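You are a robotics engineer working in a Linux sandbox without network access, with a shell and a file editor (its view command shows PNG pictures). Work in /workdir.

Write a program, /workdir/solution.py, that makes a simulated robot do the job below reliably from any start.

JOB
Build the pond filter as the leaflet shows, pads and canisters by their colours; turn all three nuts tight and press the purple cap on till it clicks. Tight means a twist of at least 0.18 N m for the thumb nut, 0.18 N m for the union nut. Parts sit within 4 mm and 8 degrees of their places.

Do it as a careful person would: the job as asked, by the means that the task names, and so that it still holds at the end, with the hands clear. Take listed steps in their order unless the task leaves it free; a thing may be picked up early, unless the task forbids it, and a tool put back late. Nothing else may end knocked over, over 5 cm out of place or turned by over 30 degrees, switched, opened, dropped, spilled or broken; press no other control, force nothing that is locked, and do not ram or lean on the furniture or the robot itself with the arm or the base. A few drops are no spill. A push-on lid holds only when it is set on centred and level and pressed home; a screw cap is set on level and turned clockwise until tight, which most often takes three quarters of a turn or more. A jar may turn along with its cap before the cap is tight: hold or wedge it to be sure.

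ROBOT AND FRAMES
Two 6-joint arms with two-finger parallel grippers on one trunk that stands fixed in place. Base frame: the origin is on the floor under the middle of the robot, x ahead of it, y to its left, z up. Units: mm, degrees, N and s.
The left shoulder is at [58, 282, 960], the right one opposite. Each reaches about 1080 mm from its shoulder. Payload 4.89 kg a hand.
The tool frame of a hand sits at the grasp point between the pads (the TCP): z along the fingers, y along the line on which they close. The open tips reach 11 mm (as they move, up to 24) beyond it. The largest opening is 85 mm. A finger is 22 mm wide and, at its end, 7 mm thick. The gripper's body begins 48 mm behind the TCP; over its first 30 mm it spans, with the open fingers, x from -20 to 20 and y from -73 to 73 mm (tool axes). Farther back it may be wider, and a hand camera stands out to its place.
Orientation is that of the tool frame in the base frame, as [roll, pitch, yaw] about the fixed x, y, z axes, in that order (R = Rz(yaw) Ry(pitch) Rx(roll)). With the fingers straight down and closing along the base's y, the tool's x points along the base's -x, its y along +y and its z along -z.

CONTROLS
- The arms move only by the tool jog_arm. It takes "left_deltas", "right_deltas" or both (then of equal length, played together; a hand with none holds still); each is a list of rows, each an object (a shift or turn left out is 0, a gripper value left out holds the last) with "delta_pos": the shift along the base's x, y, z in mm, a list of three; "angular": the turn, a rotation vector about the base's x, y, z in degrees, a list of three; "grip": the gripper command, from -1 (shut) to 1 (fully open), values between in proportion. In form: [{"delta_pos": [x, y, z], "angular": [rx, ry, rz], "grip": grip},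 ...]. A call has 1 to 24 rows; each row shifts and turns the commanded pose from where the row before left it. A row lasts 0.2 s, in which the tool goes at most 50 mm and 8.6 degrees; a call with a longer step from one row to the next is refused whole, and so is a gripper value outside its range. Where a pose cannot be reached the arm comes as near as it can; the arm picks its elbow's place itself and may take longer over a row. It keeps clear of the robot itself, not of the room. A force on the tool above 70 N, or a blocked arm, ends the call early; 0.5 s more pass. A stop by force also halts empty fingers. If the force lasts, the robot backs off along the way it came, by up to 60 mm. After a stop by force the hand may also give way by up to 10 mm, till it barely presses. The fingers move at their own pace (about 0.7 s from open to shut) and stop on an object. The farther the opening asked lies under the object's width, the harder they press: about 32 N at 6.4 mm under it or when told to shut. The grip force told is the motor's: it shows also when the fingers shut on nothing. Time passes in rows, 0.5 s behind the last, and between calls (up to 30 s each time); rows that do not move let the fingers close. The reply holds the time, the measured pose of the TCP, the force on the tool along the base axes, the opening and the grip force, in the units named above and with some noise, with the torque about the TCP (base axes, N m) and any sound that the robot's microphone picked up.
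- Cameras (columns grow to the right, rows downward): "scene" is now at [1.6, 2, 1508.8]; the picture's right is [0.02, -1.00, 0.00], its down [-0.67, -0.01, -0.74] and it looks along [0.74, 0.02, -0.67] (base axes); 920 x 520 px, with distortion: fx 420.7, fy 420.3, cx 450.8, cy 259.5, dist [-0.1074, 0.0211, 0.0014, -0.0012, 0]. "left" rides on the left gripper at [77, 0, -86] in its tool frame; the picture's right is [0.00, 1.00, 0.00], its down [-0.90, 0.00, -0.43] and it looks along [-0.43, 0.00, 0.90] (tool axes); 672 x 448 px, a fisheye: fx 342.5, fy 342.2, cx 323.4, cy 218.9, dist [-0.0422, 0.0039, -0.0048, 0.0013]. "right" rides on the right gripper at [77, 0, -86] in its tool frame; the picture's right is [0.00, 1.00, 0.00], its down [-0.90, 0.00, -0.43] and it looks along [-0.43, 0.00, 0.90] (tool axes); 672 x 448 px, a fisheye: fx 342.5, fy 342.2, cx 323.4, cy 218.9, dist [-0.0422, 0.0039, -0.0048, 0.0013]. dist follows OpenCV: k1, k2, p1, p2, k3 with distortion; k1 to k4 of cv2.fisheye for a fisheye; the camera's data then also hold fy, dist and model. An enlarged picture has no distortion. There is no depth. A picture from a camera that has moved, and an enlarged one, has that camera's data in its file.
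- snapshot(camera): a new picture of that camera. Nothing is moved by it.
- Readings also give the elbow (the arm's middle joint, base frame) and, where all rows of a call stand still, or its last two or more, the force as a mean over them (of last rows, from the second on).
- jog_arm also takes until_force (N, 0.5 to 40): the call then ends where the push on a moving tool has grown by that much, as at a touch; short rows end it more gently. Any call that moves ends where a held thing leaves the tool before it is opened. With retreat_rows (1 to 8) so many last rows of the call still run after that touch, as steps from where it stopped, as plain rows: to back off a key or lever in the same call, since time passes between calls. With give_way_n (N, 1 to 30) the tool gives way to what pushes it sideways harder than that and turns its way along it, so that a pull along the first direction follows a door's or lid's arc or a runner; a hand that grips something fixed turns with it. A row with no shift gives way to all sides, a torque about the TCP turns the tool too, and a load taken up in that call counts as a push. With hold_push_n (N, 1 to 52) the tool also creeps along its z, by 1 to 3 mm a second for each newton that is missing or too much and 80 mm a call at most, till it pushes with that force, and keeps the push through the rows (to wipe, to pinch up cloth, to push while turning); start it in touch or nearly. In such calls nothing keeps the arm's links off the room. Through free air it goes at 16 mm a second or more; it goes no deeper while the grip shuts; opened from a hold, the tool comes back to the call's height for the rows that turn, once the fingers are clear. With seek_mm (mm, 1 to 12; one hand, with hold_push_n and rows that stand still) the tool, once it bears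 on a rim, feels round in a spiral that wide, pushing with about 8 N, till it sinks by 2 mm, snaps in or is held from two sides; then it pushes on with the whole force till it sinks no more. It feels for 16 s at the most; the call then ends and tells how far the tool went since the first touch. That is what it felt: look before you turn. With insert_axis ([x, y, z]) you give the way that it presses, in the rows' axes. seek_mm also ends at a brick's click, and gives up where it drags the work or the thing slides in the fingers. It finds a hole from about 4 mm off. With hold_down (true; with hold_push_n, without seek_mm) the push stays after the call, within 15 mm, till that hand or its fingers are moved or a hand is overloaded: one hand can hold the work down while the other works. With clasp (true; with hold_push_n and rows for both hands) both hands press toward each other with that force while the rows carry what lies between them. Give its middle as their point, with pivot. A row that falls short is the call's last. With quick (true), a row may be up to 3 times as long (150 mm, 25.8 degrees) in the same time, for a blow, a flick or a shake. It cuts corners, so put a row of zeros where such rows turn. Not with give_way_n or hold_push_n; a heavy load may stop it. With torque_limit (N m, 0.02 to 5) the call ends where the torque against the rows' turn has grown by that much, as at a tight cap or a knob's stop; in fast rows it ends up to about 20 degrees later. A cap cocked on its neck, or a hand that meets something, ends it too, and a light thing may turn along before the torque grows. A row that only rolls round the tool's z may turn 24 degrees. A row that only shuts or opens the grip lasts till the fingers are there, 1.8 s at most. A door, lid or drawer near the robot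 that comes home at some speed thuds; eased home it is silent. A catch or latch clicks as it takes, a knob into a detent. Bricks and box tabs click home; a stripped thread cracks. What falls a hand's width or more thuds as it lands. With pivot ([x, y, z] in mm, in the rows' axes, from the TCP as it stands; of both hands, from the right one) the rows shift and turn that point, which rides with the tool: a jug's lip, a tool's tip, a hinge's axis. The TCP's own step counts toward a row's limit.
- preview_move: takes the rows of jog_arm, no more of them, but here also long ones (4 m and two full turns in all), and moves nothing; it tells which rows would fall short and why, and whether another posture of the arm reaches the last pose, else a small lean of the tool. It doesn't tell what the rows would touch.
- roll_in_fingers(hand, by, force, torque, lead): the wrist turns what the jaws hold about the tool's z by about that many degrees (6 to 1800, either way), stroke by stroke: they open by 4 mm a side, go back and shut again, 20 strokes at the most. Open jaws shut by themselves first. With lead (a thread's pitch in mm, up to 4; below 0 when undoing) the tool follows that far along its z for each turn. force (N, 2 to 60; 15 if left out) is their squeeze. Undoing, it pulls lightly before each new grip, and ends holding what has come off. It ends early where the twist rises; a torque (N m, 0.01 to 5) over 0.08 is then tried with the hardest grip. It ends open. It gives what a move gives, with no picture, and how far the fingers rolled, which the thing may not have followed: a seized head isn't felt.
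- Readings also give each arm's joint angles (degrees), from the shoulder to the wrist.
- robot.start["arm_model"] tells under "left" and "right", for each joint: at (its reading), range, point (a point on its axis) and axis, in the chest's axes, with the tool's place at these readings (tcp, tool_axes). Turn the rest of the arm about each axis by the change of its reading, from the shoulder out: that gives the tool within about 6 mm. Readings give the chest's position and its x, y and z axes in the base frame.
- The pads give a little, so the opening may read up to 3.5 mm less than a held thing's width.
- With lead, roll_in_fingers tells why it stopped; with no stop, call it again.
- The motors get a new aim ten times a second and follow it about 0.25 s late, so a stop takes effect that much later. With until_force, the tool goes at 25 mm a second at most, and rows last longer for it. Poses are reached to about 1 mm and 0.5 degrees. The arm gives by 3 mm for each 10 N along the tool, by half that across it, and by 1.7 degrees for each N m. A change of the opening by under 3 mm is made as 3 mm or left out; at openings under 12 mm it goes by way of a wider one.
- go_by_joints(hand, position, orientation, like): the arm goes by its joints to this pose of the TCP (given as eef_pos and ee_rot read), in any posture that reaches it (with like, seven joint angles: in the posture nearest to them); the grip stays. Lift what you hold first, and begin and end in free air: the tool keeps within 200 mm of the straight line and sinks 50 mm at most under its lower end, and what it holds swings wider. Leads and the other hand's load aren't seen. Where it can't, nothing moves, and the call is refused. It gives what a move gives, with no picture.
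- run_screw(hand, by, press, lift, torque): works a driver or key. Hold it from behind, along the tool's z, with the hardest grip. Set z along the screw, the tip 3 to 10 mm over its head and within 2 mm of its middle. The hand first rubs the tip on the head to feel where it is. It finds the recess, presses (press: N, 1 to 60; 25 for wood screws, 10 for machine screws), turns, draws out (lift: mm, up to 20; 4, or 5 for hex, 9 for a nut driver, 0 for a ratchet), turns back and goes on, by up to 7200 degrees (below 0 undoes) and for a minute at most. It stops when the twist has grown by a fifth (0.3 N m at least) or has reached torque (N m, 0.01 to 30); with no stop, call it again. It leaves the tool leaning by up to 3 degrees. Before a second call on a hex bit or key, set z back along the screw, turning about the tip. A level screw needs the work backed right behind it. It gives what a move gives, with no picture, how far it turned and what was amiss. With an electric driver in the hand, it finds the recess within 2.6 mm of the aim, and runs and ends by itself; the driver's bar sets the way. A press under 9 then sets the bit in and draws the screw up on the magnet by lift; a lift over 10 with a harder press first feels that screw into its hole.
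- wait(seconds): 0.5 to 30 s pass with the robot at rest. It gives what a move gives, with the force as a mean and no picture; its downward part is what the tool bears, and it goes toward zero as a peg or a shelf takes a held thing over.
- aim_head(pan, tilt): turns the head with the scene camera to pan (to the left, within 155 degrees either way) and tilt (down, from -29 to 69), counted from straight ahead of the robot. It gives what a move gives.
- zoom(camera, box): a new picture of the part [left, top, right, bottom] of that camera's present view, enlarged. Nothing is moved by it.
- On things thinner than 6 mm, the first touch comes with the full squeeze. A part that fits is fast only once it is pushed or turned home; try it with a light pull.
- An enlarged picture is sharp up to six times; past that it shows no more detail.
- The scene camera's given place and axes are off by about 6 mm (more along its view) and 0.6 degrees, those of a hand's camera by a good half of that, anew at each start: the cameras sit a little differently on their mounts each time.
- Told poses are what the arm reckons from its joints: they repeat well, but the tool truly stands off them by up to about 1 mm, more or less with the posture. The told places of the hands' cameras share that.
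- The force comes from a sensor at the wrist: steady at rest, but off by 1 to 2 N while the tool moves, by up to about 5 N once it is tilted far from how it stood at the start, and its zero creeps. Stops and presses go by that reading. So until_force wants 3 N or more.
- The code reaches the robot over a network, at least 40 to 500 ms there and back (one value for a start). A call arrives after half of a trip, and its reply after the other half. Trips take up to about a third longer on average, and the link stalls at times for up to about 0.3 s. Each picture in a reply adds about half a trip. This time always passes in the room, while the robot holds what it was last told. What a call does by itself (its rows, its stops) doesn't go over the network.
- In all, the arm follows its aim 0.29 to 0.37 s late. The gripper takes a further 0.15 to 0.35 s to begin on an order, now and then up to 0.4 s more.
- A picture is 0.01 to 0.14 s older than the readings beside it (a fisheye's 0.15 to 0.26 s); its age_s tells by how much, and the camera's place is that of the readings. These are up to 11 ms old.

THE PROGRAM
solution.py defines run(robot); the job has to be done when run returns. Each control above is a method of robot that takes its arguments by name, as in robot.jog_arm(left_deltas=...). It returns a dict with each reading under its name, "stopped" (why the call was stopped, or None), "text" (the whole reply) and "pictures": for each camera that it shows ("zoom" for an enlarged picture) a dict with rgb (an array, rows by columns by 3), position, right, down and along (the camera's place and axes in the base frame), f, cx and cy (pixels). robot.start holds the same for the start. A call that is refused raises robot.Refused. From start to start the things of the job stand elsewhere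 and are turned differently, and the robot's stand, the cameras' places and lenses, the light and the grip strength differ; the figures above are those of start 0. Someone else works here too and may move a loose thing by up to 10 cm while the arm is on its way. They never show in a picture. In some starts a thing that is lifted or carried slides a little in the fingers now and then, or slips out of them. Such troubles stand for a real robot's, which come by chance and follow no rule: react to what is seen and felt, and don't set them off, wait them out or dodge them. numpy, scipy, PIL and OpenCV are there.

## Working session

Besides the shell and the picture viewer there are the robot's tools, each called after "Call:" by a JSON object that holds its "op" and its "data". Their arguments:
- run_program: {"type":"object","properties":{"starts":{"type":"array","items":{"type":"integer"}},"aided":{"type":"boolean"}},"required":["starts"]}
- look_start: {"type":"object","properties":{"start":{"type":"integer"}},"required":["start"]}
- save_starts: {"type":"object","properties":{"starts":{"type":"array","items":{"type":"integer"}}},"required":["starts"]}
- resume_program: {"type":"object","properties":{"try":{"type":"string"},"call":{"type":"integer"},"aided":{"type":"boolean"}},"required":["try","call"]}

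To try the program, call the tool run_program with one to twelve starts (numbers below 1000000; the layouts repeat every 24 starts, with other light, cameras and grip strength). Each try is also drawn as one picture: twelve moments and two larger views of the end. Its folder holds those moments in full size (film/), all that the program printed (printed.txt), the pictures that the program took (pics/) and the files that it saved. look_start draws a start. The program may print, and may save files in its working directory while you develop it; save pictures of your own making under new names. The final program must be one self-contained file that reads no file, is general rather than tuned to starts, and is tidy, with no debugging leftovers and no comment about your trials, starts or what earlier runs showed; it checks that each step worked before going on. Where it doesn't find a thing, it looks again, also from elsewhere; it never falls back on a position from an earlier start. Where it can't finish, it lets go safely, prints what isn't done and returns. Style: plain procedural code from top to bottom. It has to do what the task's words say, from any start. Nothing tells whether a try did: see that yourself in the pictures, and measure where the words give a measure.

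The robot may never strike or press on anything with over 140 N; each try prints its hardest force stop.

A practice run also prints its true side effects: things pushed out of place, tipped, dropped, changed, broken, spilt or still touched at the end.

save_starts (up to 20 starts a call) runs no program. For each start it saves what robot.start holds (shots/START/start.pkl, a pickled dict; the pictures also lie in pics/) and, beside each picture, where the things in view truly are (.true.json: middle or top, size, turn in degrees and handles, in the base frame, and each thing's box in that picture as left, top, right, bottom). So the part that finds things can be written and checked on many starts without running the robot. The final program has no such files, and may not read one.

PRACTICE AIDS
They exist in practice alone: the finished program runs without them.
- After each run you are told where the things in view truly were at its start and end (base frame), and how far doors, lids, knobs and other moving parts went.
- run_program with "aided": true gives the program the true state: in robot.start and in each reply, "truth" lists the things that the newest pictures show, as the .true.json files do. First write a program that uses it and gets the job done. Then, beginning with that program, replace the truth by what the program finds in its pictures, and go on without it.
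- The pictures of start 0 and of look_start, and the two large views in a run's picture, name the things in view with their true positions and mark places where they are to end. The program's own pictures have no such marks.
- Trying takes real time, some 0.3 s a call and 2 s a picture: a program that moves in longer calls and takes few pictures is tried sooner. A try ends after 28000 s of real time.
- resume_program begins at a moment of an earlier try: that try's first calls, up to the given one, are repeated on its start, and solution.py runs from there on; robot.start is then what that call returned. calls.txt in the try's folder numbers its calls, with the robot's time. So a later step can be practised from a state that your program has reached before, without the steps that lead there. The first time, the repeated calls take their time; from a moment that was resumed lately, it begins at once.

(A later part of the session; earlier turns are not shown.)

```bash
cd /workdir && cat build.sh && wc -l src/*.py && cat src/p1*.py src/p2*.py
```

```text
#!/bin/sh
cd /workdir && cat src/p*.py $@ > solution.py && cat src/p*.py > dev/S.py
  224 src/p1_shapes.py
  100 src/p2_arms.py
   63 src/p3_pictures.py
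  111 src/p4_edges.py
  305 src/p5_search.py
  335 src/p6_planning.py
  205 src/p7_setup.py
  265 src/p8_handling.py
  115 src/p9_job.py
 1723 total
"""Builds the pond filter in the order of its leaflet.

Every part is described by a few simple solids. The head camera finds the parts by colour and
silhouette; a hand camera then measures each one by its edges, before it is taken, while it is
held and after it is seated. Lengths are in mm, angles in degrees and poses are 4 x 4 matrices
in the base frame. The dict `job` carries the robot and all that is known so far.
"""
from functools import cache
from itertools import product

import cv2
import numpy as np
from numpy.linalg import inv, norm
from scipy import ndimage
from scipy.spatial.transform import Rotation


# ---------------------------------------------------------------- poses

def frame(shift=(0, 0, 0), turn=(0, 0, 0)):
    pose = np.eye(4)
    pose[:3, :3] = cv2.Rodrigues(np.radians(np.asarray(turn, float)))[0]
    pose[:3, 3] = shift
    return pose


def nudge(six):
    return frame(six[:3], six[3:6])


def raised(pose, height):
    return frame([0, 0, height]) @ pose


def placed(pose, points):
    return np.asarray(points, float) @ pose[:3, :3].T + pose[:3, 3]


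def turn_between(start, end):
    return Rotation.from_matrix(end[:3, :3] @ start[:3, :3].T).as_rotvec(degrees=True)


def differs(one, other, shift, turn):
    return norm(one[:3, 3] - other[:3, 3]) > shift or norm(turn_between(one, other)) > turn


def unit(vector):
    return vector / (norm(vector, axis=-1, keepdims=True) + 1e-12)


def angle(one, other):
    return np.degrees(np.arccos(np.clip(np.dot(one, other), -1, 1)))


def heading(pose):
    return np.degrees(np.arctan2(-pose[0, 1], pose[1, 1]))


# ---------------------------------------------------------------- solids

def block(xs, ys, zs, colour=None, edges=True):
    """A cuboid between the given limits; with no thickness it is a printed rectangle."""
    low, high = np.sort(np.array([xs, ys, zs], float)).T
    corners = np.array([[x, y, z] for x in sorted(xs) for y in sorted(ys) for z in sorted(zs)], float)
    flat = sum(bit for bit, size in zip((4, 2, 1), high - low) if size == 0)
    lines = [(corners[i], corners[i | bit]) for bit in (1, 2, 4) for i in range(8)
             if edges and not (i | bit) & flat and not i & bit]
    return dict(colour=colour, corners=corners, lines=lines, round=None, volume=np.prod(high - low),
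                normals=np.vstack([np.eye(3), -np.eye(3)]), offsets=np.r_[high, -low])


def drum(radii, zs, colour=None, at=(0, 0), edges=True):
    """An upright cylinder or cone; with no height it is the rim of a hole."""
    (r0, r1), (z0, z1) = np.broadcast_to(radii, 2), zs
    steps = np.arange(24) * np.pi / 12
    spokes = np.c_[np.cos(steps), np.sin(steps), np.zeros(24)]
    corners = np.vstack([spokes * r0 + [*at, z0], spokes * r1 + [*at, z1]])
    sides = unit(spokes + [0, 0, (r0 - r1) / max(z1 - z0, 1e-6)])
    return dict(colour=colour, corners=corners, lines=[], round=(r0, r1, z0, z1, at) if edges else None,
                volume=np.pi * r0 * r1 * (z1 - z0), normals=np.vstack([sides, [0, 0, 1], [0, 0, -1]]),
                offsets=np.r_[(sides * corners[:24]).sum(1) - .009 * max(r0, r1), z1, -z0])


def shifted(solid, pose):
    """A solid moved to another pose."""
    normals = solid['normals'] @ pose[:3, :3].T
    return dict(solid, corners=placed(pose, solid['corners']), normals=normals,
                lines=[tuple(placed(pose, line)) for line in solid['lines']],
                offsets=solid['offsets'] + normals @ pose[:3, 3])


def corners_of(shape):
    return np.vstack([solid['corners'] for solid in shape])


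def middle_of(shape):
    return np.average([solid['corners'].mean(0) for solid in shape], 0, [solid['volume'] for solid in shape])


def surface_points(shape, step, grow=0):
    """Points spread over a shape's surface, or that much outside it."""
    points = []
    for solid in shape:
        axes = [np.linspace(low - grow, high + grow, int((high - low + 2 * grow) / step) + 2)
                for low, high in zip(solid['corners'].min(0), solid['corners'].max(0))]
        grid = np.stack(np.meshgrid(*axes), -1).reshape(-1, 3)
        points.append(grid[abs(outside([solid], grid) - grow) < step / 2])
    return np.vstack(points)


def outside(shape, points):
    """About how far outside a shape the points lie; below zero for those inside."""
    return np.min([(points @ solid['normals'].T - solid['offsets']).max(1) for solid in shape], 0)


def outline(shape, eye, step):
    """Points along the edges and silhouette lines of a shape seen from eye, and their directions."""
    points, directions = [], []
    for solid in shape:
        lines = list(solid['lines'])
        if solid['round']:
            r0, r1, z0, z1, at = solid['round']
            for radius, z in {(r0, z0), (r1, z1)}:
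                steps = np.linspace(0, 2 * np.pi, max(10, int(2 * np.pi * radius / step)), endpoint=False)
                points.append(np.c_[np.cos(steps), np.sin(steps), 0 * steps] * radius + [*at, z])
                directions.append(np.c_[-np.sin(steps), np.cos(steps), 0 * steps])
            if z1 > z0:
                x, y, z = eye - [*at, z0]
                spread = np.arccos(np.clip((r0 + (r1 - r0) * z / (z1 - z0)) / np.hypot(x, y), -1, 1))
                for side in (np.arctan2(y, x) - spread, np.arctan2(y, x) + spread):
                    spoke = np.array([np.cos(side), np.sin(side), 0])
                    lines.append((spoke * r0 + [*at, z0], spoke * r1 + [*at, z1]))
        for start, end in lines:
            count = max(1, int(norm(end - start) / step))
            points.append(start + np.outer((np.arange(count) + .5) / count, end - start))
            directions.append(np.tile(unit(end - start), (count, 1)))
    return np.vstack(points), np.vstack(directions)


def hidden(points, eye, shape):
    """Which points the shape hides from eye, all in the shape's own frame."""
    covered = np.zeros(len(points), bool)
    for solid in shape:
        if solid['volume']:
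            here = points @ solid['normals'].T - solid['offsets'] + .1
            there = solid['normals'] @ eye - solid['offsets'] + .1
            crossing = here / (here - there + 1e-12)
            enter = np.where(here > there, crossing, 0).max(1, initial=0)
            leave = np.where(here <= there, crossing, 1).min(1, initial=1)
            covered |= enter < leave
    return covered


# ---------------------------------------------------------------- the kit
# A shape's origin is the middle of its foot. In the box and lid, y runs from the UV end to the IN end.

def pad_shape(colour):
    return [block((-56.5, 56.5), (-9, 9), (0, 5.7), colour, edges=False),
            block((-58.4, 58.4), (-12, 12), (5.7, 57.2), colour),
            block((-53, 53), (-12, 12), (57.2, 60.4), colour),
            block((-15.8, 15.8), (-4.9, 4.9), (60.4, 82), colour)]


def canister_shape(colour):
    return [drum((17, 19), (0, 3), colour), drum(19, (3, 56), colour), drum((19, 17), (56, 58), colour),
            drum(8, (58, 80.5), colour), drum((8, 6.5), (80.5, 82), colour)]


def box_shape():
    shape = [block((-64, 64), (-124, 124), (0, 6), 'slate', edges=False),
             dict(block((-64, 64), (-124, 124), (0, 65.4)), volume=0),
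             block((-60, 60), (-120, 120), (65.4, 65.4)),
             block((26, 50), (-155, -124), (14, 38), edges=False)]
    for side in (1, -1):
        shape += [block((60 * side, 64 * side), (-124, 124), (0, 65.4), 'slate', edges=False),
                  block((-64, 64), (120 * side, 124 * side), (0, 65.4), 'slate', edges=False),
                  block((-15.8, 15.8), (124 * side, 156.7 * side), (57, 65.4), 'slate'),
                  drum(2.8, (65.4, 82), 'white', (0, 141 * side)),
                  drum(3, (6, 23.5), at=(30 * side, 65)), drum(3, (6, 23.5), at=(30 * side, 101))]
    return shape + [block((-64, -64), (-100, 40), (17, 51.4), 'paper'), block((-64, -64), (40, 100), (17, 51.4))]


def lid_shape():
    shape = [block((-64, 64), (-124, 124), (0, 32.6), 'slate'),
             block((-8, 8), (-35, 35), (32.6, 58), 'black', edges=False),
             drum(12.3, (32.6, 45.1), 'slate', (0, 83)), drum(8.9, (45.1, 45.1), at=(0, 83)),
             drum(16, (32.6, 42.1), 'slate', (0, -92)), drum(12.6, (42.1, 42.1), at=(0, -92)),
             block((-54, -34), (65, 101), (32.6, 32.6), 'white'),
             block((-54, -34), (-110, -74), (32.6, 32.6), 'white')]
    for side in (1, -1):
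        shape += [block((-15.8, 15.8), (124 * side, 156.7 * side), (0, 4.8), 'slate'),
                  drum(3.7, (4.8, 4.8), at=(0, 141 * side))]
    return shape


SHAPES = {
    'box': box_shape(),
    'lid': lid_shape(),
    'leaflet': [shifted(block((0, 3), (-212, 212), (1, 303), 'paper'), frame(turn=[0, 30, 0])),
                block((0, 155), (-212, 212), (0, 3), edges=False)],
    'plate rack': [block((-70, 70), (-40, 40), (0, 19.6), 'wood')],
    'tube rack': [block((-28, 28), (-100, 100), (0, 39.6), 'wood')],
    'plate': [block((-56.3, 56.3), (-1, 1), (0, 4.5), 'white', edges=False),
              block((-59, 59), (-1.5, 1.5), (4.5, 60.1), 'white'),
              block((-15.8, 15.8), (-4.8, 4.8), (60.1, 82), 'white')],
    'blue pad': pad_shape('blue'),
    'green pad': pad_shape('green'),
    'red pad': pad_shape('red'),
    'brush': [drum(15.5, (0, 3), 'black'), drum(13, (3, 55), 'black', edges=False), drum(7, (56, 80.7), 'yellow'),
              drum((7, 5.7), (80.7, 82), 'yellow')],
    'black canister': canister_shape('black'),
    'white canister': canister_shape('white'),
    'thumb nut': [drum((12, 7.8), (0, 16), 'black'), drum(7.8, (16, 30), 'black'), drum(4.9, (0, 0)),
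                  drum((10.8, 13.7), (30, 33), 'black'), drum(13.7, (33, 45), 'black'),
                  drum((13.7, 11.8), (45, 47), 'black')],
    'hose tail': [drum((6.8, 8), (0, 1.5), 'white'), drum(8, (1.5, 11), 'white'), drum(12.2, (11, 14), 'white'),
                  drum(8, (14, 43), 'white'), drum((8, 6.8), (43, 51), 'white'), drum(4.9, (51, 51))],
    'union nut': [drum(17.7, (0, 16), 'blue'), drum((17.7, 15.7), (16, 18), 'blue'), drum(8.7, (18, 18)),
                  drum(13.4, (0, 0))],
    'sleeve': [drum((8, 11.5), (0, 5.5), 'white'), drum(11.5, (5.5, 92), 'white'),
               drum(15.4, (92, 104), 'black'), drum(8.9, (104, 104))],
    'lamp': [drum((3.9, 6.5), (0, 4.3), 'white'), drum(6.5, (4.3, 85), 'white'), drum(10.9, (85, 101), 'white')],
    'cap': [drum(20, (0, 41), 'purple'), drum((20, 17), (41, 44), 'purple'), drum(17.5, (0, 0))],
}


# ---------------------------------------------------------------- the arms

SIDES = {'left': 1, 'right': -1}
OTHER = {'left': 'right', 'right': 'left'}
SHOULDER = np.array([60, 420, 960.])
WRIST_BACK, WRIST_LINK, WRIST_ASIDE = 242, 100, 134
UPPER_ARM, FOREARM = 425, 392
FULL_STRETCH, FULL_ROLL = 812, 168
OPEN = 85
UP = np.array([0, 0, 1.])


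def tip_reach(opening):
    """How far the fingertips stand beyond the TCP."""
    return np.sqrt(57.15 ** 2 - (opening / 2 - 5.6) ** 2) - 33


def arm_axes(hand, wrist, pointing):
    """The directions along and across the arm's plane, and that of the link ahead of the forearm."""
    x, y, _ = wrist - SHOULDER * [1, SIDES[hand], 1]
    swing = np.arctan2(y, x) + SIDES[hand] * np.arcsin(min(1, WRIST_ASIDE / np.hypot(x, y)))
    cos, sin = np.cos(swing), np.sin(swing)
    link = np.array([-pointing[2] * cos, -pointing[2] * sin, pointing[0] * cos + pointing[1] * sin])
    return np.array([cos, sin, 0]), np.array([-sin, cos, 0]), link / np.sqrt(link @ link)


def posture(hand, tool):
    """How far the arm is stretched and how far its last joint is rolled at a pose of the tool."""
    wrist = tool[:3, 3] - WRIST_BACK * tool[:3, 2]
    along, _, link = arm_axes(hand, wrist, tool[:3, 2])
    reach = wrist - WRIST_LINK * link - SHOULDER * [1, SIDES[hand], 1]
    return np.hypot(reach @ along, reach[2]), np.degrees(np.arctan2(link @ tool[:3, 1], -link @ tool[:3, 0]))


def reachable(hand, tool, spare=0):
    stretch, roll = posture(hand, tool)
    return stretch <= FULL_STRETCH - spare and abs(roll) <= FULL_ROLL - spare


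def tool_at(hand, point, pointing, roll):
    """The tool's pose at a point, drawn back toward the shoulder if that is out of reach."""
    tool, pointing = frame(point), unit(np.asarray(pointing, float))
    for _ in range(6):
        along, _, link = arm_axes(hand, tool[:3, 3] - WRIST_BACK * pointing, pointing)
        tool[:3, :3] = np.c_[-link, np.cross(link, pointing), pointing] @ frame(turn=[0, 0, roll])[:3, :3]
        excess = posture(hand, tool)[0] - FULL_STRETCH
        if excess < .05:
            break
        tool[:3, 3] -= along * excess
    return tool


def call(job, control, **arguments):
    reply = getattr(job['robot'], control)(**arguments)
    if 'left_eef_pos' in reply:
        job['reading'] = reply
    job['heard'] += str(reply.get('heard', ''))
    return reply


def tool_now(job, hand):
    tool = frame(job['reading'][hand + '_eef_pos'] + SIDES[hand] * job['offset'])
    tool[:3, :3] = Rotation.from_euler('xyz', job['reading'][hand + '_ee_rot'], degrees=True).as_matrix()
    return tool


def opening_now(job, hand):
    return job['reading'][hand + '_width']


def follow(job, hand, path, opening=None, pace=45, rest=0, **options):
    """Sets the fingers, then jogs the tool through the poses of path. True if it got to the end unhindered.

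    Rows are steps in tenths of a mm from the last aim, which is read anew whenever the arm has come to rest.
    """
    rows = [] if opening is None else [{'grip': float(np.clip(2 * opening / OPEN - 1, -1, 1))}]
    last = job['aim'][hand]
    for goal in path:
        shift, turn = goal[:3, 3] - last[:3, 3], turn_between(last, goal)
        count = int(max(norm(shift) / pace, norm(turn) / (23 if options.get('quick') else 8.4))) + 1
        places = np.linspace(last[:3, 3], goal[:3, 3], count + 1).round(1)
        rows += [{'delta_pos': step.tolist(), 'angular': (turn / count).tolist()} for step in np.diff(places, axis=0)]
        last = goal
    rows += [{}] * rest
    job['aim'][hand] = last
    for first in range(0, len(rows), 24):
        reply = call(job, 'jog_arm', **{hand + '_deltas': rows[first:first + 24]}, **options)
        if reply['stopped'] or 'out of reach' in reply['text']:
            job['aim'][hand] = tool_now(job, hand)
            return False
    if rest > 2:
        job['aim'][hand] = tool_now(job, hand)
    return True


def set_fingers(job, hand, opening):
    follow(job, hand, [], opening)
    return opening_now(job, hand)
```

```bash
cd /workdir && cat src/p3*.py src/p4*.py
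```

```text
# ---------------------------------------------------------------- pictures

CAMERA_MOUNT = frame([76.8, 0, -85.9], [0, -25.47, 0]) @ frame(turn=[0, 0, 90])
WRIST = [block((20, 95), (-16, 16), (-123, -83)), drum(45, (-290, -190))]


def camera_pose(picture):
    pose = frame(picture['position'])
    pose[:3, :3] = Rotation.from_matrix(np.c_[picture['right'], picture['down'], picture['along']]).as_matrix()
    return pose


def lens_pixels(lens, seen):
    """Where points given in a camera's frame lie in its plain, distorted picture."""
    off_axis = np.maximum(np.hypot(seen[:, 0], seen[:, 1]), 1e-6)
    if lens['model'] == 'fisheye':
        radius = np.minimum(np.arctan2(off_axis, seen[:, 2]), .8)
    else:
        radius = off_axis / np.maximum(seen[:, 2], 1)
    radius = radius * (1 + lens['dist'][0] * radius ** 2 + lens['dist'][1] * radius ** 4)
    return seen[:, :2] * (radius / off_axis)[:, None] * lens['f'] + [lens['cx'], lens['cy']]


def pixels(view, seen):
    """Where points given in a camera's frame lie in one of its enlarged pictures."""
    return seen[..., :2] / np.maximum(seen[..., 2:], 1) * view['f'] + view['centre']


def gripper_shape(opening):
    """The gripper without its camera and the wrist, in the tool's frame."""
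    tip, gap = tip_reach(opening), opening / 2
    shape = [block((-20, 20), (-43, 43), (-98, -48)), drum(39, (-190, -98)),
             block((-56, -32), (-18, 18), (-123, -83))]
    for side in (1, -1):
        shape += [block((-11, 11), (side * gap, side * (gap + 7)), (tip - 38, tip - 2)),
                  block((-9, 9), (side * gap, side * (gap + 7)), (tip - 2, tip)),
                  block((-8, 8), (side * (gap + 7), side * (gap + 13.5)), (tip - 42, tip - 6)),
                  block((-14, 14), (side * gap, side * (gap + 16)), (tip - 50, tip - 37)),
                  block((-15, 15), (side * gap, side * (gap + 34)), (tip - 62, tip - 43)),
                  block((-19, 19), (side * gap / 2, side * (gap / 2 + 56)), (-55, tip - 60)),
                  block((-20, 20), (side * 43, side * 73), (-95, -55))]
    return shape


def look(job, camera, points):
    """An enlarged picture that takes in the given points, with the camera's calibrated pose."""
    lens = job['lens'][camera]
    tool, opening = (tool_now(job, camera), opening_now(job, camera)) if camera in SIDES else (np.eye(4), 0)
    view = dict(camera=camera, tool=tool, opening=opening, pose=tool @ job['mount'][camera], blinds=[
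        (gripper_shape(opening_now(job, hand) + grow) + WRIST * (hand != camera), tool_now(job, hand) @ frame([1, 0, 1]))
        for hand in SIDES for grow in (-1, 3)])
    spots = lens_pixels(lens, placed(inv(view['pose']), points))
    size = np.array(lens['rgb'].shape[1::-1])
    low = np.clip(np.floor(spots.min(0)), 0, size - 24)
    high = np.clip(np.ceil(spots.max(0)), low + 24, size)
    picture = call(job, 'zoom', camera=camera, box=[int(edge) for edge in (*low, *high)])['pictures']['zoom']
    return dict(view, rgb=picture['rgb'], f=picture['f'], centre=np.array([picture['cx'], picture['cy']]))


def around(points, margin):
    return np.vstack([points + margin * axis for axis in np.vstack([np.eye(3), -np.eye(3)])])


# ---------------------------------------------------------------- measuring by edges

SAMPLES = np.arange(-16, 17)


def in_sight(view, seen):
    """Which points, given in the camera's frame, are in the picture and not covered by a blind."""
    spots = pixels(view, seen)
    clear = (seen[:, 2] > 20) & (spots > 5).all(1) & (spots < np.array(view['rgb'].shape[1::-1]) - 6).all(1)
    for shape, pose in view['blinds']:
        local = inv(pose) @ view['pose']
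        extent = pixels(view, placed(inv(local), corners_of(shape)))
        near = clear & ((spots > extent.min(0)) & (spots < extent.max(0))).all(1)
        if near.any():
            clear[near] = ~hidden(placed(local, seen[near]), local[:3, 3], shape)
    return clear


def probe(view, shape, seen, guess, reach):
    """Scans the picture across the visible outline of a shape, up to reach on either side.

    For each outline point it gives the place and clarity of the edges met, how the point moves
    with the guess, and the noise to be expected, all counted in steps of the scan.
    """
    pose = seen(guess)
    eye = inv(pose)[:3, 3]
    points, directions = outline(shape, eye, 1 + np.ptp(corners_of(shape)) / 80)
    keep = in_sight(view, placed(pose, points)) & ~hidden(points, eye, shape)
    if keep.sum() < 8:
        return None
    points, spots = points[keep], pixels(view, placed(pose, points[keep]))
    along = unit(pixels(view, placed(pose, points + .1 * directions[keep])) - spots)
    across = along[:, ::-1] * [1, -1]
    scale = view['f'] / np.median(placed(pose, points)[:, 2])
    stride = max(.5, reach * scale / 16)
    scan = spots[:, None] + stride * np.arange(-18, 19)[:, None] * across[:, None]
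    (left, top), (right, bottom) = np.maximum(scan.min((0, 1)).astype(int) - 9, 0), scan.max((0, 1)).astype(int) + 9
    soft = cv2.GaussianBlur(view['rgb'][top:bottom, left:right].astype(np.float32), (0, 0), max(1, .8 * stride))
    scan -= [left, top]
    colours = np.mean([cv2.remap(soft, (scan + shift * along[:, None]).astype(np.float32), None, cv2.INTER_CUBIC,
                                 borderMode=cv2.BORDER_REPLICATE) for shift in (-2, 0, 2)], 0)
    change = norm(colours[:, 2:] - colours[:, :-2], axis=2) / (colours[:, 1:-1].mean(2) + 40) / min(2 * stride, 2.5)
    before, clarity, after = change[:, :-2], change[:, 1:-1], change[:, 2:]
    places = SAMPLES + np.clip(.5 * (before - after) / np.minimum(before - 2 * clarity + after, -1e-9), -1, 1)
    clarity = clarity * ((clarity >= before) & (clarity > after) & (clarity > .02))
    slopes = np.stack([((pixels(view, placed(seen(guess + step), points)) - spots) * across).sum(1)
                       for step in .001 * np.eye(len(guess))], 1) / .001 / stride
    return places, clarity, slopes, np.full(len(points), np.hypot(.8, .3 * scale) / stride)


def fit(sightings, spread, reach):
    """Finds the corrections, expected within spread, that lay outlines onto the edges in pictures.

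    A sighting is a view, a shape, and a function from the corrections to the shape's pose in the
    camera's frame. It also gives the share of the outlines that lies on edges in the end.
    """
    spread = np.asarray(spread, float)
    guess, share = np.zeros(len(spread)), 0
    for stage, width in enumerate(np.geomspace(reach, 2, 5)):
        scans = [scan for scan in (probe(*sighting, guess, width) for sighting in sightings) if scan]
        if not scans:
            return guess, 0
        places, clarity, slopes, noise = (np.concatenate(column) for column in zip(*scans))
        rows, step = np.arange(len(noise)), np.zeros(len(spread))
        if stage == 0 and len(spread) <= 9:
            step = boldest_step(clarity, slopes, spread)
        independent = min(.3, 20 * 3 ** stage / len(noise))
        for window in (6, 5, 4, 3, 2.5, 2):
            window = np.maximum(window, 1.5 * noise)
            misses = places - (slopes @ step)[:, None]
            chosen = (np.sqrt(clarity) * np.exp(-.5 * (misses / window[:, None]) ** 2)).argmax(1)
            miss, trust = misses[rows, chosen], np.minimum(clarity[rows, chosen] / .08, 1)
            weighted = slopes.T * (independent * trust / (1 + (miss / window) ** 2) ** 2 / (window / 1.5) ** 2)
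            step += np.linalg.solve(weighted @ slopes + np.diag(spread ** -2),
                                    weighted @ miss - (guess + step) / spread ** 2)
        guess, share = guess + step, np.mean(trust * (abs(miss) < 1.5 * noise))
    return guess, share


def boldest_step(clarity, slopes, spread):
    """Of many corrections drawn from spread, the one that brings the most outline near to edges."""
    draws = np.random.default_rng(0).normal(size=(1500, len(spread))) * spread
    draws[0] = 0
    best = np.zeros((1, len(spread)))
    for size, blur in ((1, 1.5), (.3, 1), (.1, .8)):
        merit = cv2.GaussianBlur(np.sqrt(np.minimum(clarity, .3)), (9, 1), blur)
        merit[:, [0, -1]] = merit.mean()
        steps = np.resize(best, draws.shape) + size * draws
        columns = np.clip(steps @ slopes.T + 16.5, 0, 32).astype(int)
        worth = merit[np.arange(len(merit)), columns].mean(1) * np.exp(-.01 * ((steps / spread) ** 2).sum(1))
        best = steps[np.argsort(-worth)[:10]]
    return best[0]


def measure(views, shape, pose, spread, axes=None, reach=8):
    """Refines a shape's pose, which may be off by spread along and about the axes of a frame.

    Three more values in spread tell by how much the first view's own place may be off.
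    """
    if axes is None:
        axes = frame(placed(pose, middle_of(shape)))
    local = inv(axes) @ pose

    def sighting(view):
        base, unsure = inv(view['pose']) @ axes, view is views[0] and len(spread) > 6
        return view, shape, lambda guess: base @ frame(guess[:3] - (guess[6:] if unsure else 0), guess[3:6]) @ local

    best, share = fit([sighting(view) for view in views], spread, reach)
    return axes @ nudge(best) @ local, share
```

```bash
cd /workdir && cat src/p5*.py
```

```text
# ---------------------------------------------------------------- finding by colour

# Brightness, redness and blueness (logarithms, relative to the table top), and their spreads.
COLOURS = {
    'table': ([-.05, 0, 0], [.25, .03, .04]),
    'slate': ([-.6, -.21, .11], [.4, .04, .04]),
    'white': ([.1, -.09, .15], [.35, .04, .06]),
    'black': ([-1.3, -.09, .16], [.4, .045, .06]),
    'wood': ([-.75, .15, -.05], [.3, .05, .06]),
    'blue': ([-.6, -.7, .66], [.5, .18, .15]),
    'green': ([-.7, -.8, -.45], [.5, .2, .17]),
    'red': ([-.7, .85, .04], [.5, .2, .13]),
    'yellow': ([-.15, .1, -.8], [.4, .08, .22]),
    'purple': ([-.5, .35, .8], [.5, .15, .2]),
}
WORK_AREA = block((580, 1300), (-800, 800), (0, 0))['corners']
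TABLE_TOP = block((-280, 200), (-635, 635), (0, 0))['corners']
SLOTS = {
    'plate': ('plate rack', [(0, y, 6) for y in (-24, 24)]),
    'lamp': ('tube rack', [(0, y, 6) for y in (-68, 0, 68)]),
    'sleeve': ('tube rack', [(0, y, 6) for y in (-68, 68)]),
    'hose tail': ('tube rack', [(0, y, 29) for y in (-68, 68)]),
}
FIXTURES = ('box', 'leaflet', 'plate rack', 'tube rack')


def is_round(kind):
    return all(len(solid['corners']) > 8 for solid in SHAPES[kind])


def resting(kind, tip):
    """A part on a flat top at the origin, tipped about its x by roughly that angle."""
    poses = [frame(turn=[tip + extra, 0, 0]) for extra in (np.arange(-14, 14, .5) if tip % 180 else [0])]
    poses = [raised(pose, -placed(pose, corners_of(SHAPES[kind]))[:, 2].min()) for pose in poses]
    return min(poses, key=lambda pose: placed(pose, middle_of(SHAPES[kind]))[2])


def stances(kind, tip):
    if kind in ('box', 'leaflet'):
        turns = range(-30, 31, 5)
    elif tip == 0 and is_round(kind):
        turns = [0]
    else:
        turns = range(0, 360, 15) if tip else range(0, 360 if kind == 'lid' else 180, 10)
    rest = resting(kind, tip)
    return [frame(turn=[0, 0, turn]) @ rest for turn in turns]


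def patches(view, shape, pose):
    """The colour and the outline in the picture of each solid."""
    seen = inv(view['pose']) @ pose
    return [(solid['colour'], cv2.convexHull(pixels(view, placed(seen, solid['corners'])).astype(np.float32)))
            for solid in shape]


def silhouette(view, shape, pose):
    mask = np.zeros(view['rgb'].shape[:2], np.uint8)
    for _, hull in patches(view, shape, pose):
        cv2.fillConvexPoly(mask, np.round(hull).astype(np.int32), 1)
    return cv2.dilate(mask, np.ones((5, 5), np.uint8)) > 0


def rays_through(view, spots):
    spots = np.atleast_2d(spots)
    return np.c_[(spots - view['centre']) / view['f'], np.ones(len(spots))] @ view['pose'][:3, :3].T


def on_level(view, spots, height):
    """The points at a height that are seen at the given pixels."""
    rays, eye = rays_through(view, spots), view['pose'][:3, 3]
    return eye + rays * (height - eye[2]) / np.minimum(rays[:, 2:], -1e-3)


def in_work_area(points):
    return ((points > WORK_AREA.min(0)) & (points < WORK_AREA.max(0)))[:, :2].all(1)


def pixel_grid(view, step):
    rows, columns = view['rgb'].shape[:2]
    return np.mgrid[step // 2:columns:step, step // 2:rows:step].reshape(2, -1).T


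def colour_maps(view, table, things):
    """For each colour, how likely each pixel shows it."""
    logs = np.log(cv2.GaussianBlur(view['rgb'].astype(np.float32), (0, 0), .8) + 12)
    tones = np.dstack([logs.mean(2), logs[..., 0] - logs[..., 1], logs[..., 2] - logs[..., 1]])
    blind = np.any([silhouette(view, shape, pose) for shape, pose in view['blinds'] + [([], np.eye(4))]], 0)
    covered = np.any([blind] + [silhouette(view, SHAPES[thing['kind']], thing['pose']) for thing in things], 0)
    grid = pixel_grid(view, 5)
    columns, rows = grid[in_work_area(on_level(view, grid, table)) & ~covered[grid[:, 1], grid[:, 0]]].T
    samples = tones[rows, columns] if len(rows) > 50 else tones.reshape(-1, 3)
    for _ in range(2):
        distance = norm((samples - np.median(samples, 0)) / COLOURS['table'][1], axis=1)
        samples = samples[distance <= np.percentile(distance, 70)]
    tones -= np.median(samples, 0)
    maps = {name: (1 + (((tones - mean) / spread) ** 2).sum(2, dtype=np.float32) / 6) ** -5
            for name, (mean, spread) in COLOURS.items()}
    total = sum(maps.values()) + 2e-4
    maps = {name: likely / total * ~blind for name, likely in maps.items()}
    maps['paper'] = maps['white'] + .5 * maps['slate']
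    maps['known'] = blind.astype(np.float32)
    return maps


def colours_of(kind):
    return {solid['colour'] for solid in SHAPES[kind]} - {None}


def explain(view, maps, thing):
    """Takes a known thing out of the colour maps."""
    mask, colours = silhouette(view, SHAPES[thing['kind']], thing['pose']), colours_of(thing['kind'])
    for colour in colours | {'paper'} | ({'white', 'black', 'slate'} if 'paper' in colours else set()):
        maps[colour][mask] = 0
    maps['known'][mask] = 1


def match(view, maps, shape, pose, slack):
    """Slides a shape's coloured silhouette by up to slack pixels; gives the best merit and its pose."""
    parts = [(colour, hull) for colour, hull in patches(view, shape, pose) if colour]
    spots = np.vstack([hull[:, 0] for _, hull in parts])
    low, size = spots.min(0).astype(int) - 5, np.ptp(spots, axis=0).astype(int) + 11
    if size.max() > 700:
        return 0, pose
    colours = sorted({colour for colour, _ in parts})
    canvas = np.zeros(size[::-1], np.uint8)
    for colour, hull in parts:
        cv2.fillConvexPoly(canvas, np.round(16 * (hull - low)).astype(np.int32), 1 + colours.index(colour), shift=4)
    shift = np.c_[np.eye(2), slack - low]
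    near = {name: cv2.warpAffine(maps[name], shift, size + 2 * slack, flags=cv2.INTER_NEAREST)
            for name in colours + ['table', 'known']}
    areas = [(canvas == 1 + index).astype(np.float32) for index in range(len(colours))]
    roots = np.sqrt([area.sum() + 1 for area in areas])
    filled = [cv2.matchTemplate(near[colour] - near['table'], area, cv2.TM_CCORR) / root ** 2
              for colour, area, root in zip(colours, areas, roots)]
    inside = np.minimum(np.average(filled, 0, roots), .1 + 2 * np.min(filled, 0))
    ring = ((cv2.dilate(canvas, np.ones((9, 9), np.uint8)) > 0) & (canvas == 0)).astype(np.float32)
    setting = np.maximum(near['table'], .8 * near['known']) - near[colours[roots.argmax()]]
    merit = inside * (.5 + .5 * cv2.matchTemplate(setting, ring, cv2.TM_CCORR) / ring.sum())
    _, best, _, spot = cv2.minMaxLoc(merit)
    middle = placed(pose, middle_of(shape))
    moved = on_level(view, pixels(view, placed(inv(view['pose']), middle)) + spot - slack, middle[2])
    return best * in_work_area(moved)[0], frame(moved[0] - middle) @ pose


def search(view, maps, table, kind, tip):
    """The best merits and poses for a thing of this kind anywhere on the table."""
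    shape, step = SHAPES[kind], int(view['f'] / 8)
    colour = max((solid for solid in shape if solid['colour']), key=lambda solid: solid['volume'])['colour']
    poses = stances(kind, tip)
    grid = pixel_grid(view, step)
    middles = on_level(view, grid, table + placed(poses[0], middle_of(shape))[2])
    amounts = cv2.blur(maps[colour], (step, step))[grid[:, 1], grid[:, 0]] * step ** 2
    needed = sum(solid['volume'] for solid in shape) ** (2 / 3) * (view['f'] / norm(middles - view['pose'][:3, 3], axis=1)) ** 2
    found = [(0, poses[0])]
    for middle in middles[(amounts > .2 * needed) & in_work_area(middles + [50, 0, 0])]:
        found += [match(view, maps, shape, frame(middle - placed(pose, middle_of(shape))) @ pose, step // 2 + 2)
                  for pose in poses]
    return [match(view, maps, shape, pose, 4) for _, pose in best_of(found, 12)]


def best_of(results, count):
    return sorted(results, key=lambda result: -result[0])[:count]


def among(view, things):
    """The view with these things as further blinds."""
    return dict(view, blinds=view['blinds'] + [(SHAPES[thing['kind']], thing['pose']) for thing in things])


def slot_poses(things, kind):
    rack, slots = SLOTS.get(kind, (None, []))
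    poses = [thing['pose'] @ frame(slot) for thing in things if thing['kind'] == rack for slot in slots]
    return [pose for pose in poses if all(norm((pose - thing['pose'])[:2, 3]) > 12 for thing in things if thing['kind'] != rack)]


def survey(views, table, things, kinds):
    """Adds to things those of the listed kinds that the first view shows; the others help to measure."""
    maps = colour_maps(views[0], table, things)
    for thing in things:
        explain(views[0], maps, thing)
    for kind in kinds:
        usual = 90 if kind == 'thumb nut' else 0
        slack = 1.5 + np.ptp(corners_of(SHAPES[kind])) / 70
        found = [(0, None)]
        for odds, tip in ((2, None), (1, usual), (.6, 90 - usual)):
            if tip is None:
                matches = [match(views[0], maps, SHAPES[kind], pose, 1) for pose in slot_poses(things, kind)]
            elif found[0][0] < .5 * odds and not (tip and kind in FIXTURES + ('lid',)):
                matches = search(views[0], maps, table, kind, tip)
            else:
                break
            for merit, pose in best_of(matches, 4):
                if merit > .1:
                    pose, share = measure([among(view, things) for view in views], SHAPES[kind], pose,
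                                          [slack, slack, .01, .01, .01, 4], reach=4 * slack)
                    found = best_of(found + [(odds * np.sqrt(merit) * share ** 2, pose)], 1)
        if found[0][0] > .12:
            things.append(dict(kind=kind, pose=found[0][1], seated=False))
            explain(views[0], maps, things[-1])


# ---------------------------------------------------------------- finding a part in any pose

CELL, CELLS = 4, np.array([100, 100, 48])


def halved(view):
    return dict(view, rgb=cv2.resize(view['rgb'], None, fx=.5, fy=.5, interpolation=cv2.INTER_AREA),
                f=view['f'] / 2, centre=(view['centre'] - .5) / 2)


def rendering(view, things):
    """For each pixel, the depth and the colour of the nearest known thing or blind."""
    depth, colour = np.full(view['rgb'].shape[:2], np.inf), np.full(view['rgb'].shape[:2], 'table', 'U6')
    for shape, pose in among(view, things)['blinds']:
        eye = placed(inv(pose), view['pose'][:3, 3])
        for solid in shape:
            if solid['volume'] or solid['colour']:
                rows, columns = silhouette(view, [solid], pose).nonzero()
                slopes = rays_through(view, np.c_[columns, rows]) @ pose[:3, :3] @ solid['normals'].T + 1e-9
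                crossing = (solid['offsets'] - solid['normals'] @ eye) / slopes
                enter, leave = np.where(slopes < 0, crossing, 0).max(1), np.where(slopes > 0, crossing, np.inf).min(1)
                hit = enter < np.minimum(leave, depth[rows, columns]) + .5
                depth[rows[hit], columns[hit]] = enter[hit]
                colour[rows[hit], columns[hit]] = solid['colour'] or 'paper'
    return depth, colour


def votes(view, table, things, kind):
    """For each pixel, how much it speaks for a further thing of this kind, and up to what depth."""
    maps, (depth, expected) = colour_maps(view, table, things), rendering(view, things)
    colours = colours_of(kind)
    alike = cv2.dilate(np.isin(expected, [*colours, 'paper']).astype(np.uint8), np.ones((3, 3), np.uint8))
    return np.minimum(3 * sum(maps[colour] for colour in colours) - 1.5, 1 - .9 * alike), depth


def occupancy(views, table, things, kind, corner):
    """For each cell of a grid, how well the views agree that it is part of a thing of this kind."""
    points = corner + CELL * np.indices(CELLS).reshape(3, -1).T
    total, sights = np.zeros((2, len(points)))
    for view in map(halved, views):
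        vote, depth = votes(view, table, things, kind)
        seen = placed(inv(view['pose']), points)
        spots = pixels(view, seen).round().astype(int)
        columns, rows = np.clip(spots, 0, np.array(vote.shape[::-1]) - 1).T
        visible = (columns == spots[:, 0]) & (rows == spots[:, 1]) & (seen[:, 2] < depth[rows, columns])
        total += visible * vote[rows, columns]
        sights += visible
    return np.clip((total - .6) / (sights + .6), -.5, 1).reshape(CELLS)


def free_poses(views, table, things, kind, place):
    """The likeliest poses near a place for a thing of this kind, which may lie or lean in any way."""
    shape, random = SHAPES[kind], np.random.default_rng(0)
    corner = np.array([*(place[:2] - CELL * CELLS[:2] / 2), table - CELL])
    filled = occupancy(views, table, things, kind, corner)
    filled[..., 0] = -1
    filled, cells = ndimage.gaussian_filter(filled, .6), np.argwhere(filled > .3)
    if len(cells) < 30:
        return []
    cloud = random.uniform(corners_of(shape).min(0) - 11, corners_of(shape).max(0) + 11, (20000, 3))
    gaps, middle = outside(shape, cloud), middle_of(shape)
    body, shell = cloud[gaps < 0][:150] - middle, cloud[abs(gaps - 8) < 3][:150] - middle

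    def merit(spots, turns):
        points = np.vstack([body, shell]) @ turns.as_matrix().transpose(0, 2, 1) + spots[:, None] - corner
        values = filled[tuple(np.clip(points / CELL + .5, 0, CELLS - 1).astype(int).T)]
        return values[:150].mean(0) - .4 * values[150:].mean(0)

    spots, turns = corner + CELL * random.choice(cells, 6000), Rotation.from_quat(random.normal(size=(6000, 4)))
    best = np.argsort(-merit(spots, turns))[:80]
    for size in np.geomspace(20, 1.5, 24):
        steps = random.normal(size=(len(best) * 40, 6)) * size
        steps[::40] = 0
        spots = spots[best.repeat(40)] + .35 * steps[:, :3]
        turns = Rotation.from_rotvec(steps[:, 3:], degrees=True) * turns[best.repeat(40)]
        merits = merit(spots, turns)
        best = merits.reshape(-1, 40).argmax(1) + 40 * np.arange(len(best))
    poses = []
    for index in sorted(best[merits[best] > max(.2, .6 * merits.max())], key=lambda index: -merits[index]):
        pose = frame(spots[index], turns[index].as_rotvec(degrees=True)) @ frame(-middle)
        if all(outside(shape, placed(inv(other) @ pose, corners_of(shape))).max() > 5 for other in poses):
            poses.append(pose)
    return poses[:6]


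def plausible(views, table, shape, pose):
    """Whether a shape at this pose is above the table, and enough of it in sight to trust its fit."""
    points = placed(pose, surface_points(shape, 6))
    return (placed(pose, corners_of(shape))[:, 2].min() > table - 3
            and np.mean([in_sight(view, placed(inv(view['pose']), points)) for view in views]) > .25)


def scour(views, table, things, kind, place):
    """The share and the pose of the best fit near a place for a thing of this kind."""
    shape = SHAPES[kind]
    reverse = frame([0, 0, corners_of(shape)[:, 2].max()], [180, 0, 0]) if is_round(kind) else frame(turn=180 * UP)
    poses = [pose @ flip for pose in free_poses(views, table, things, kind, place) for flip in (np.eye(4), reverse)]
    poses += [pose for pose in slot_poses(things, kind) if norm(pose[:3, 3] - place) < 200]
    views = [among(view, things) for view in views]
    fits = [measure(views, shape, pose, [3, 3, 3, 6, 6, 6], reach=14)[::-1] for pose in poses]
    fits += [measure(views, shape, pose, [2, 2, 2, 3, 3, 3])[::-1] for _, pose in best_of(fits, 3)]
    return best_of([(0, None)] + [(share, pose) for share, pose in fits if plausible(views, table, shape, pose)], 1)[0]
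```

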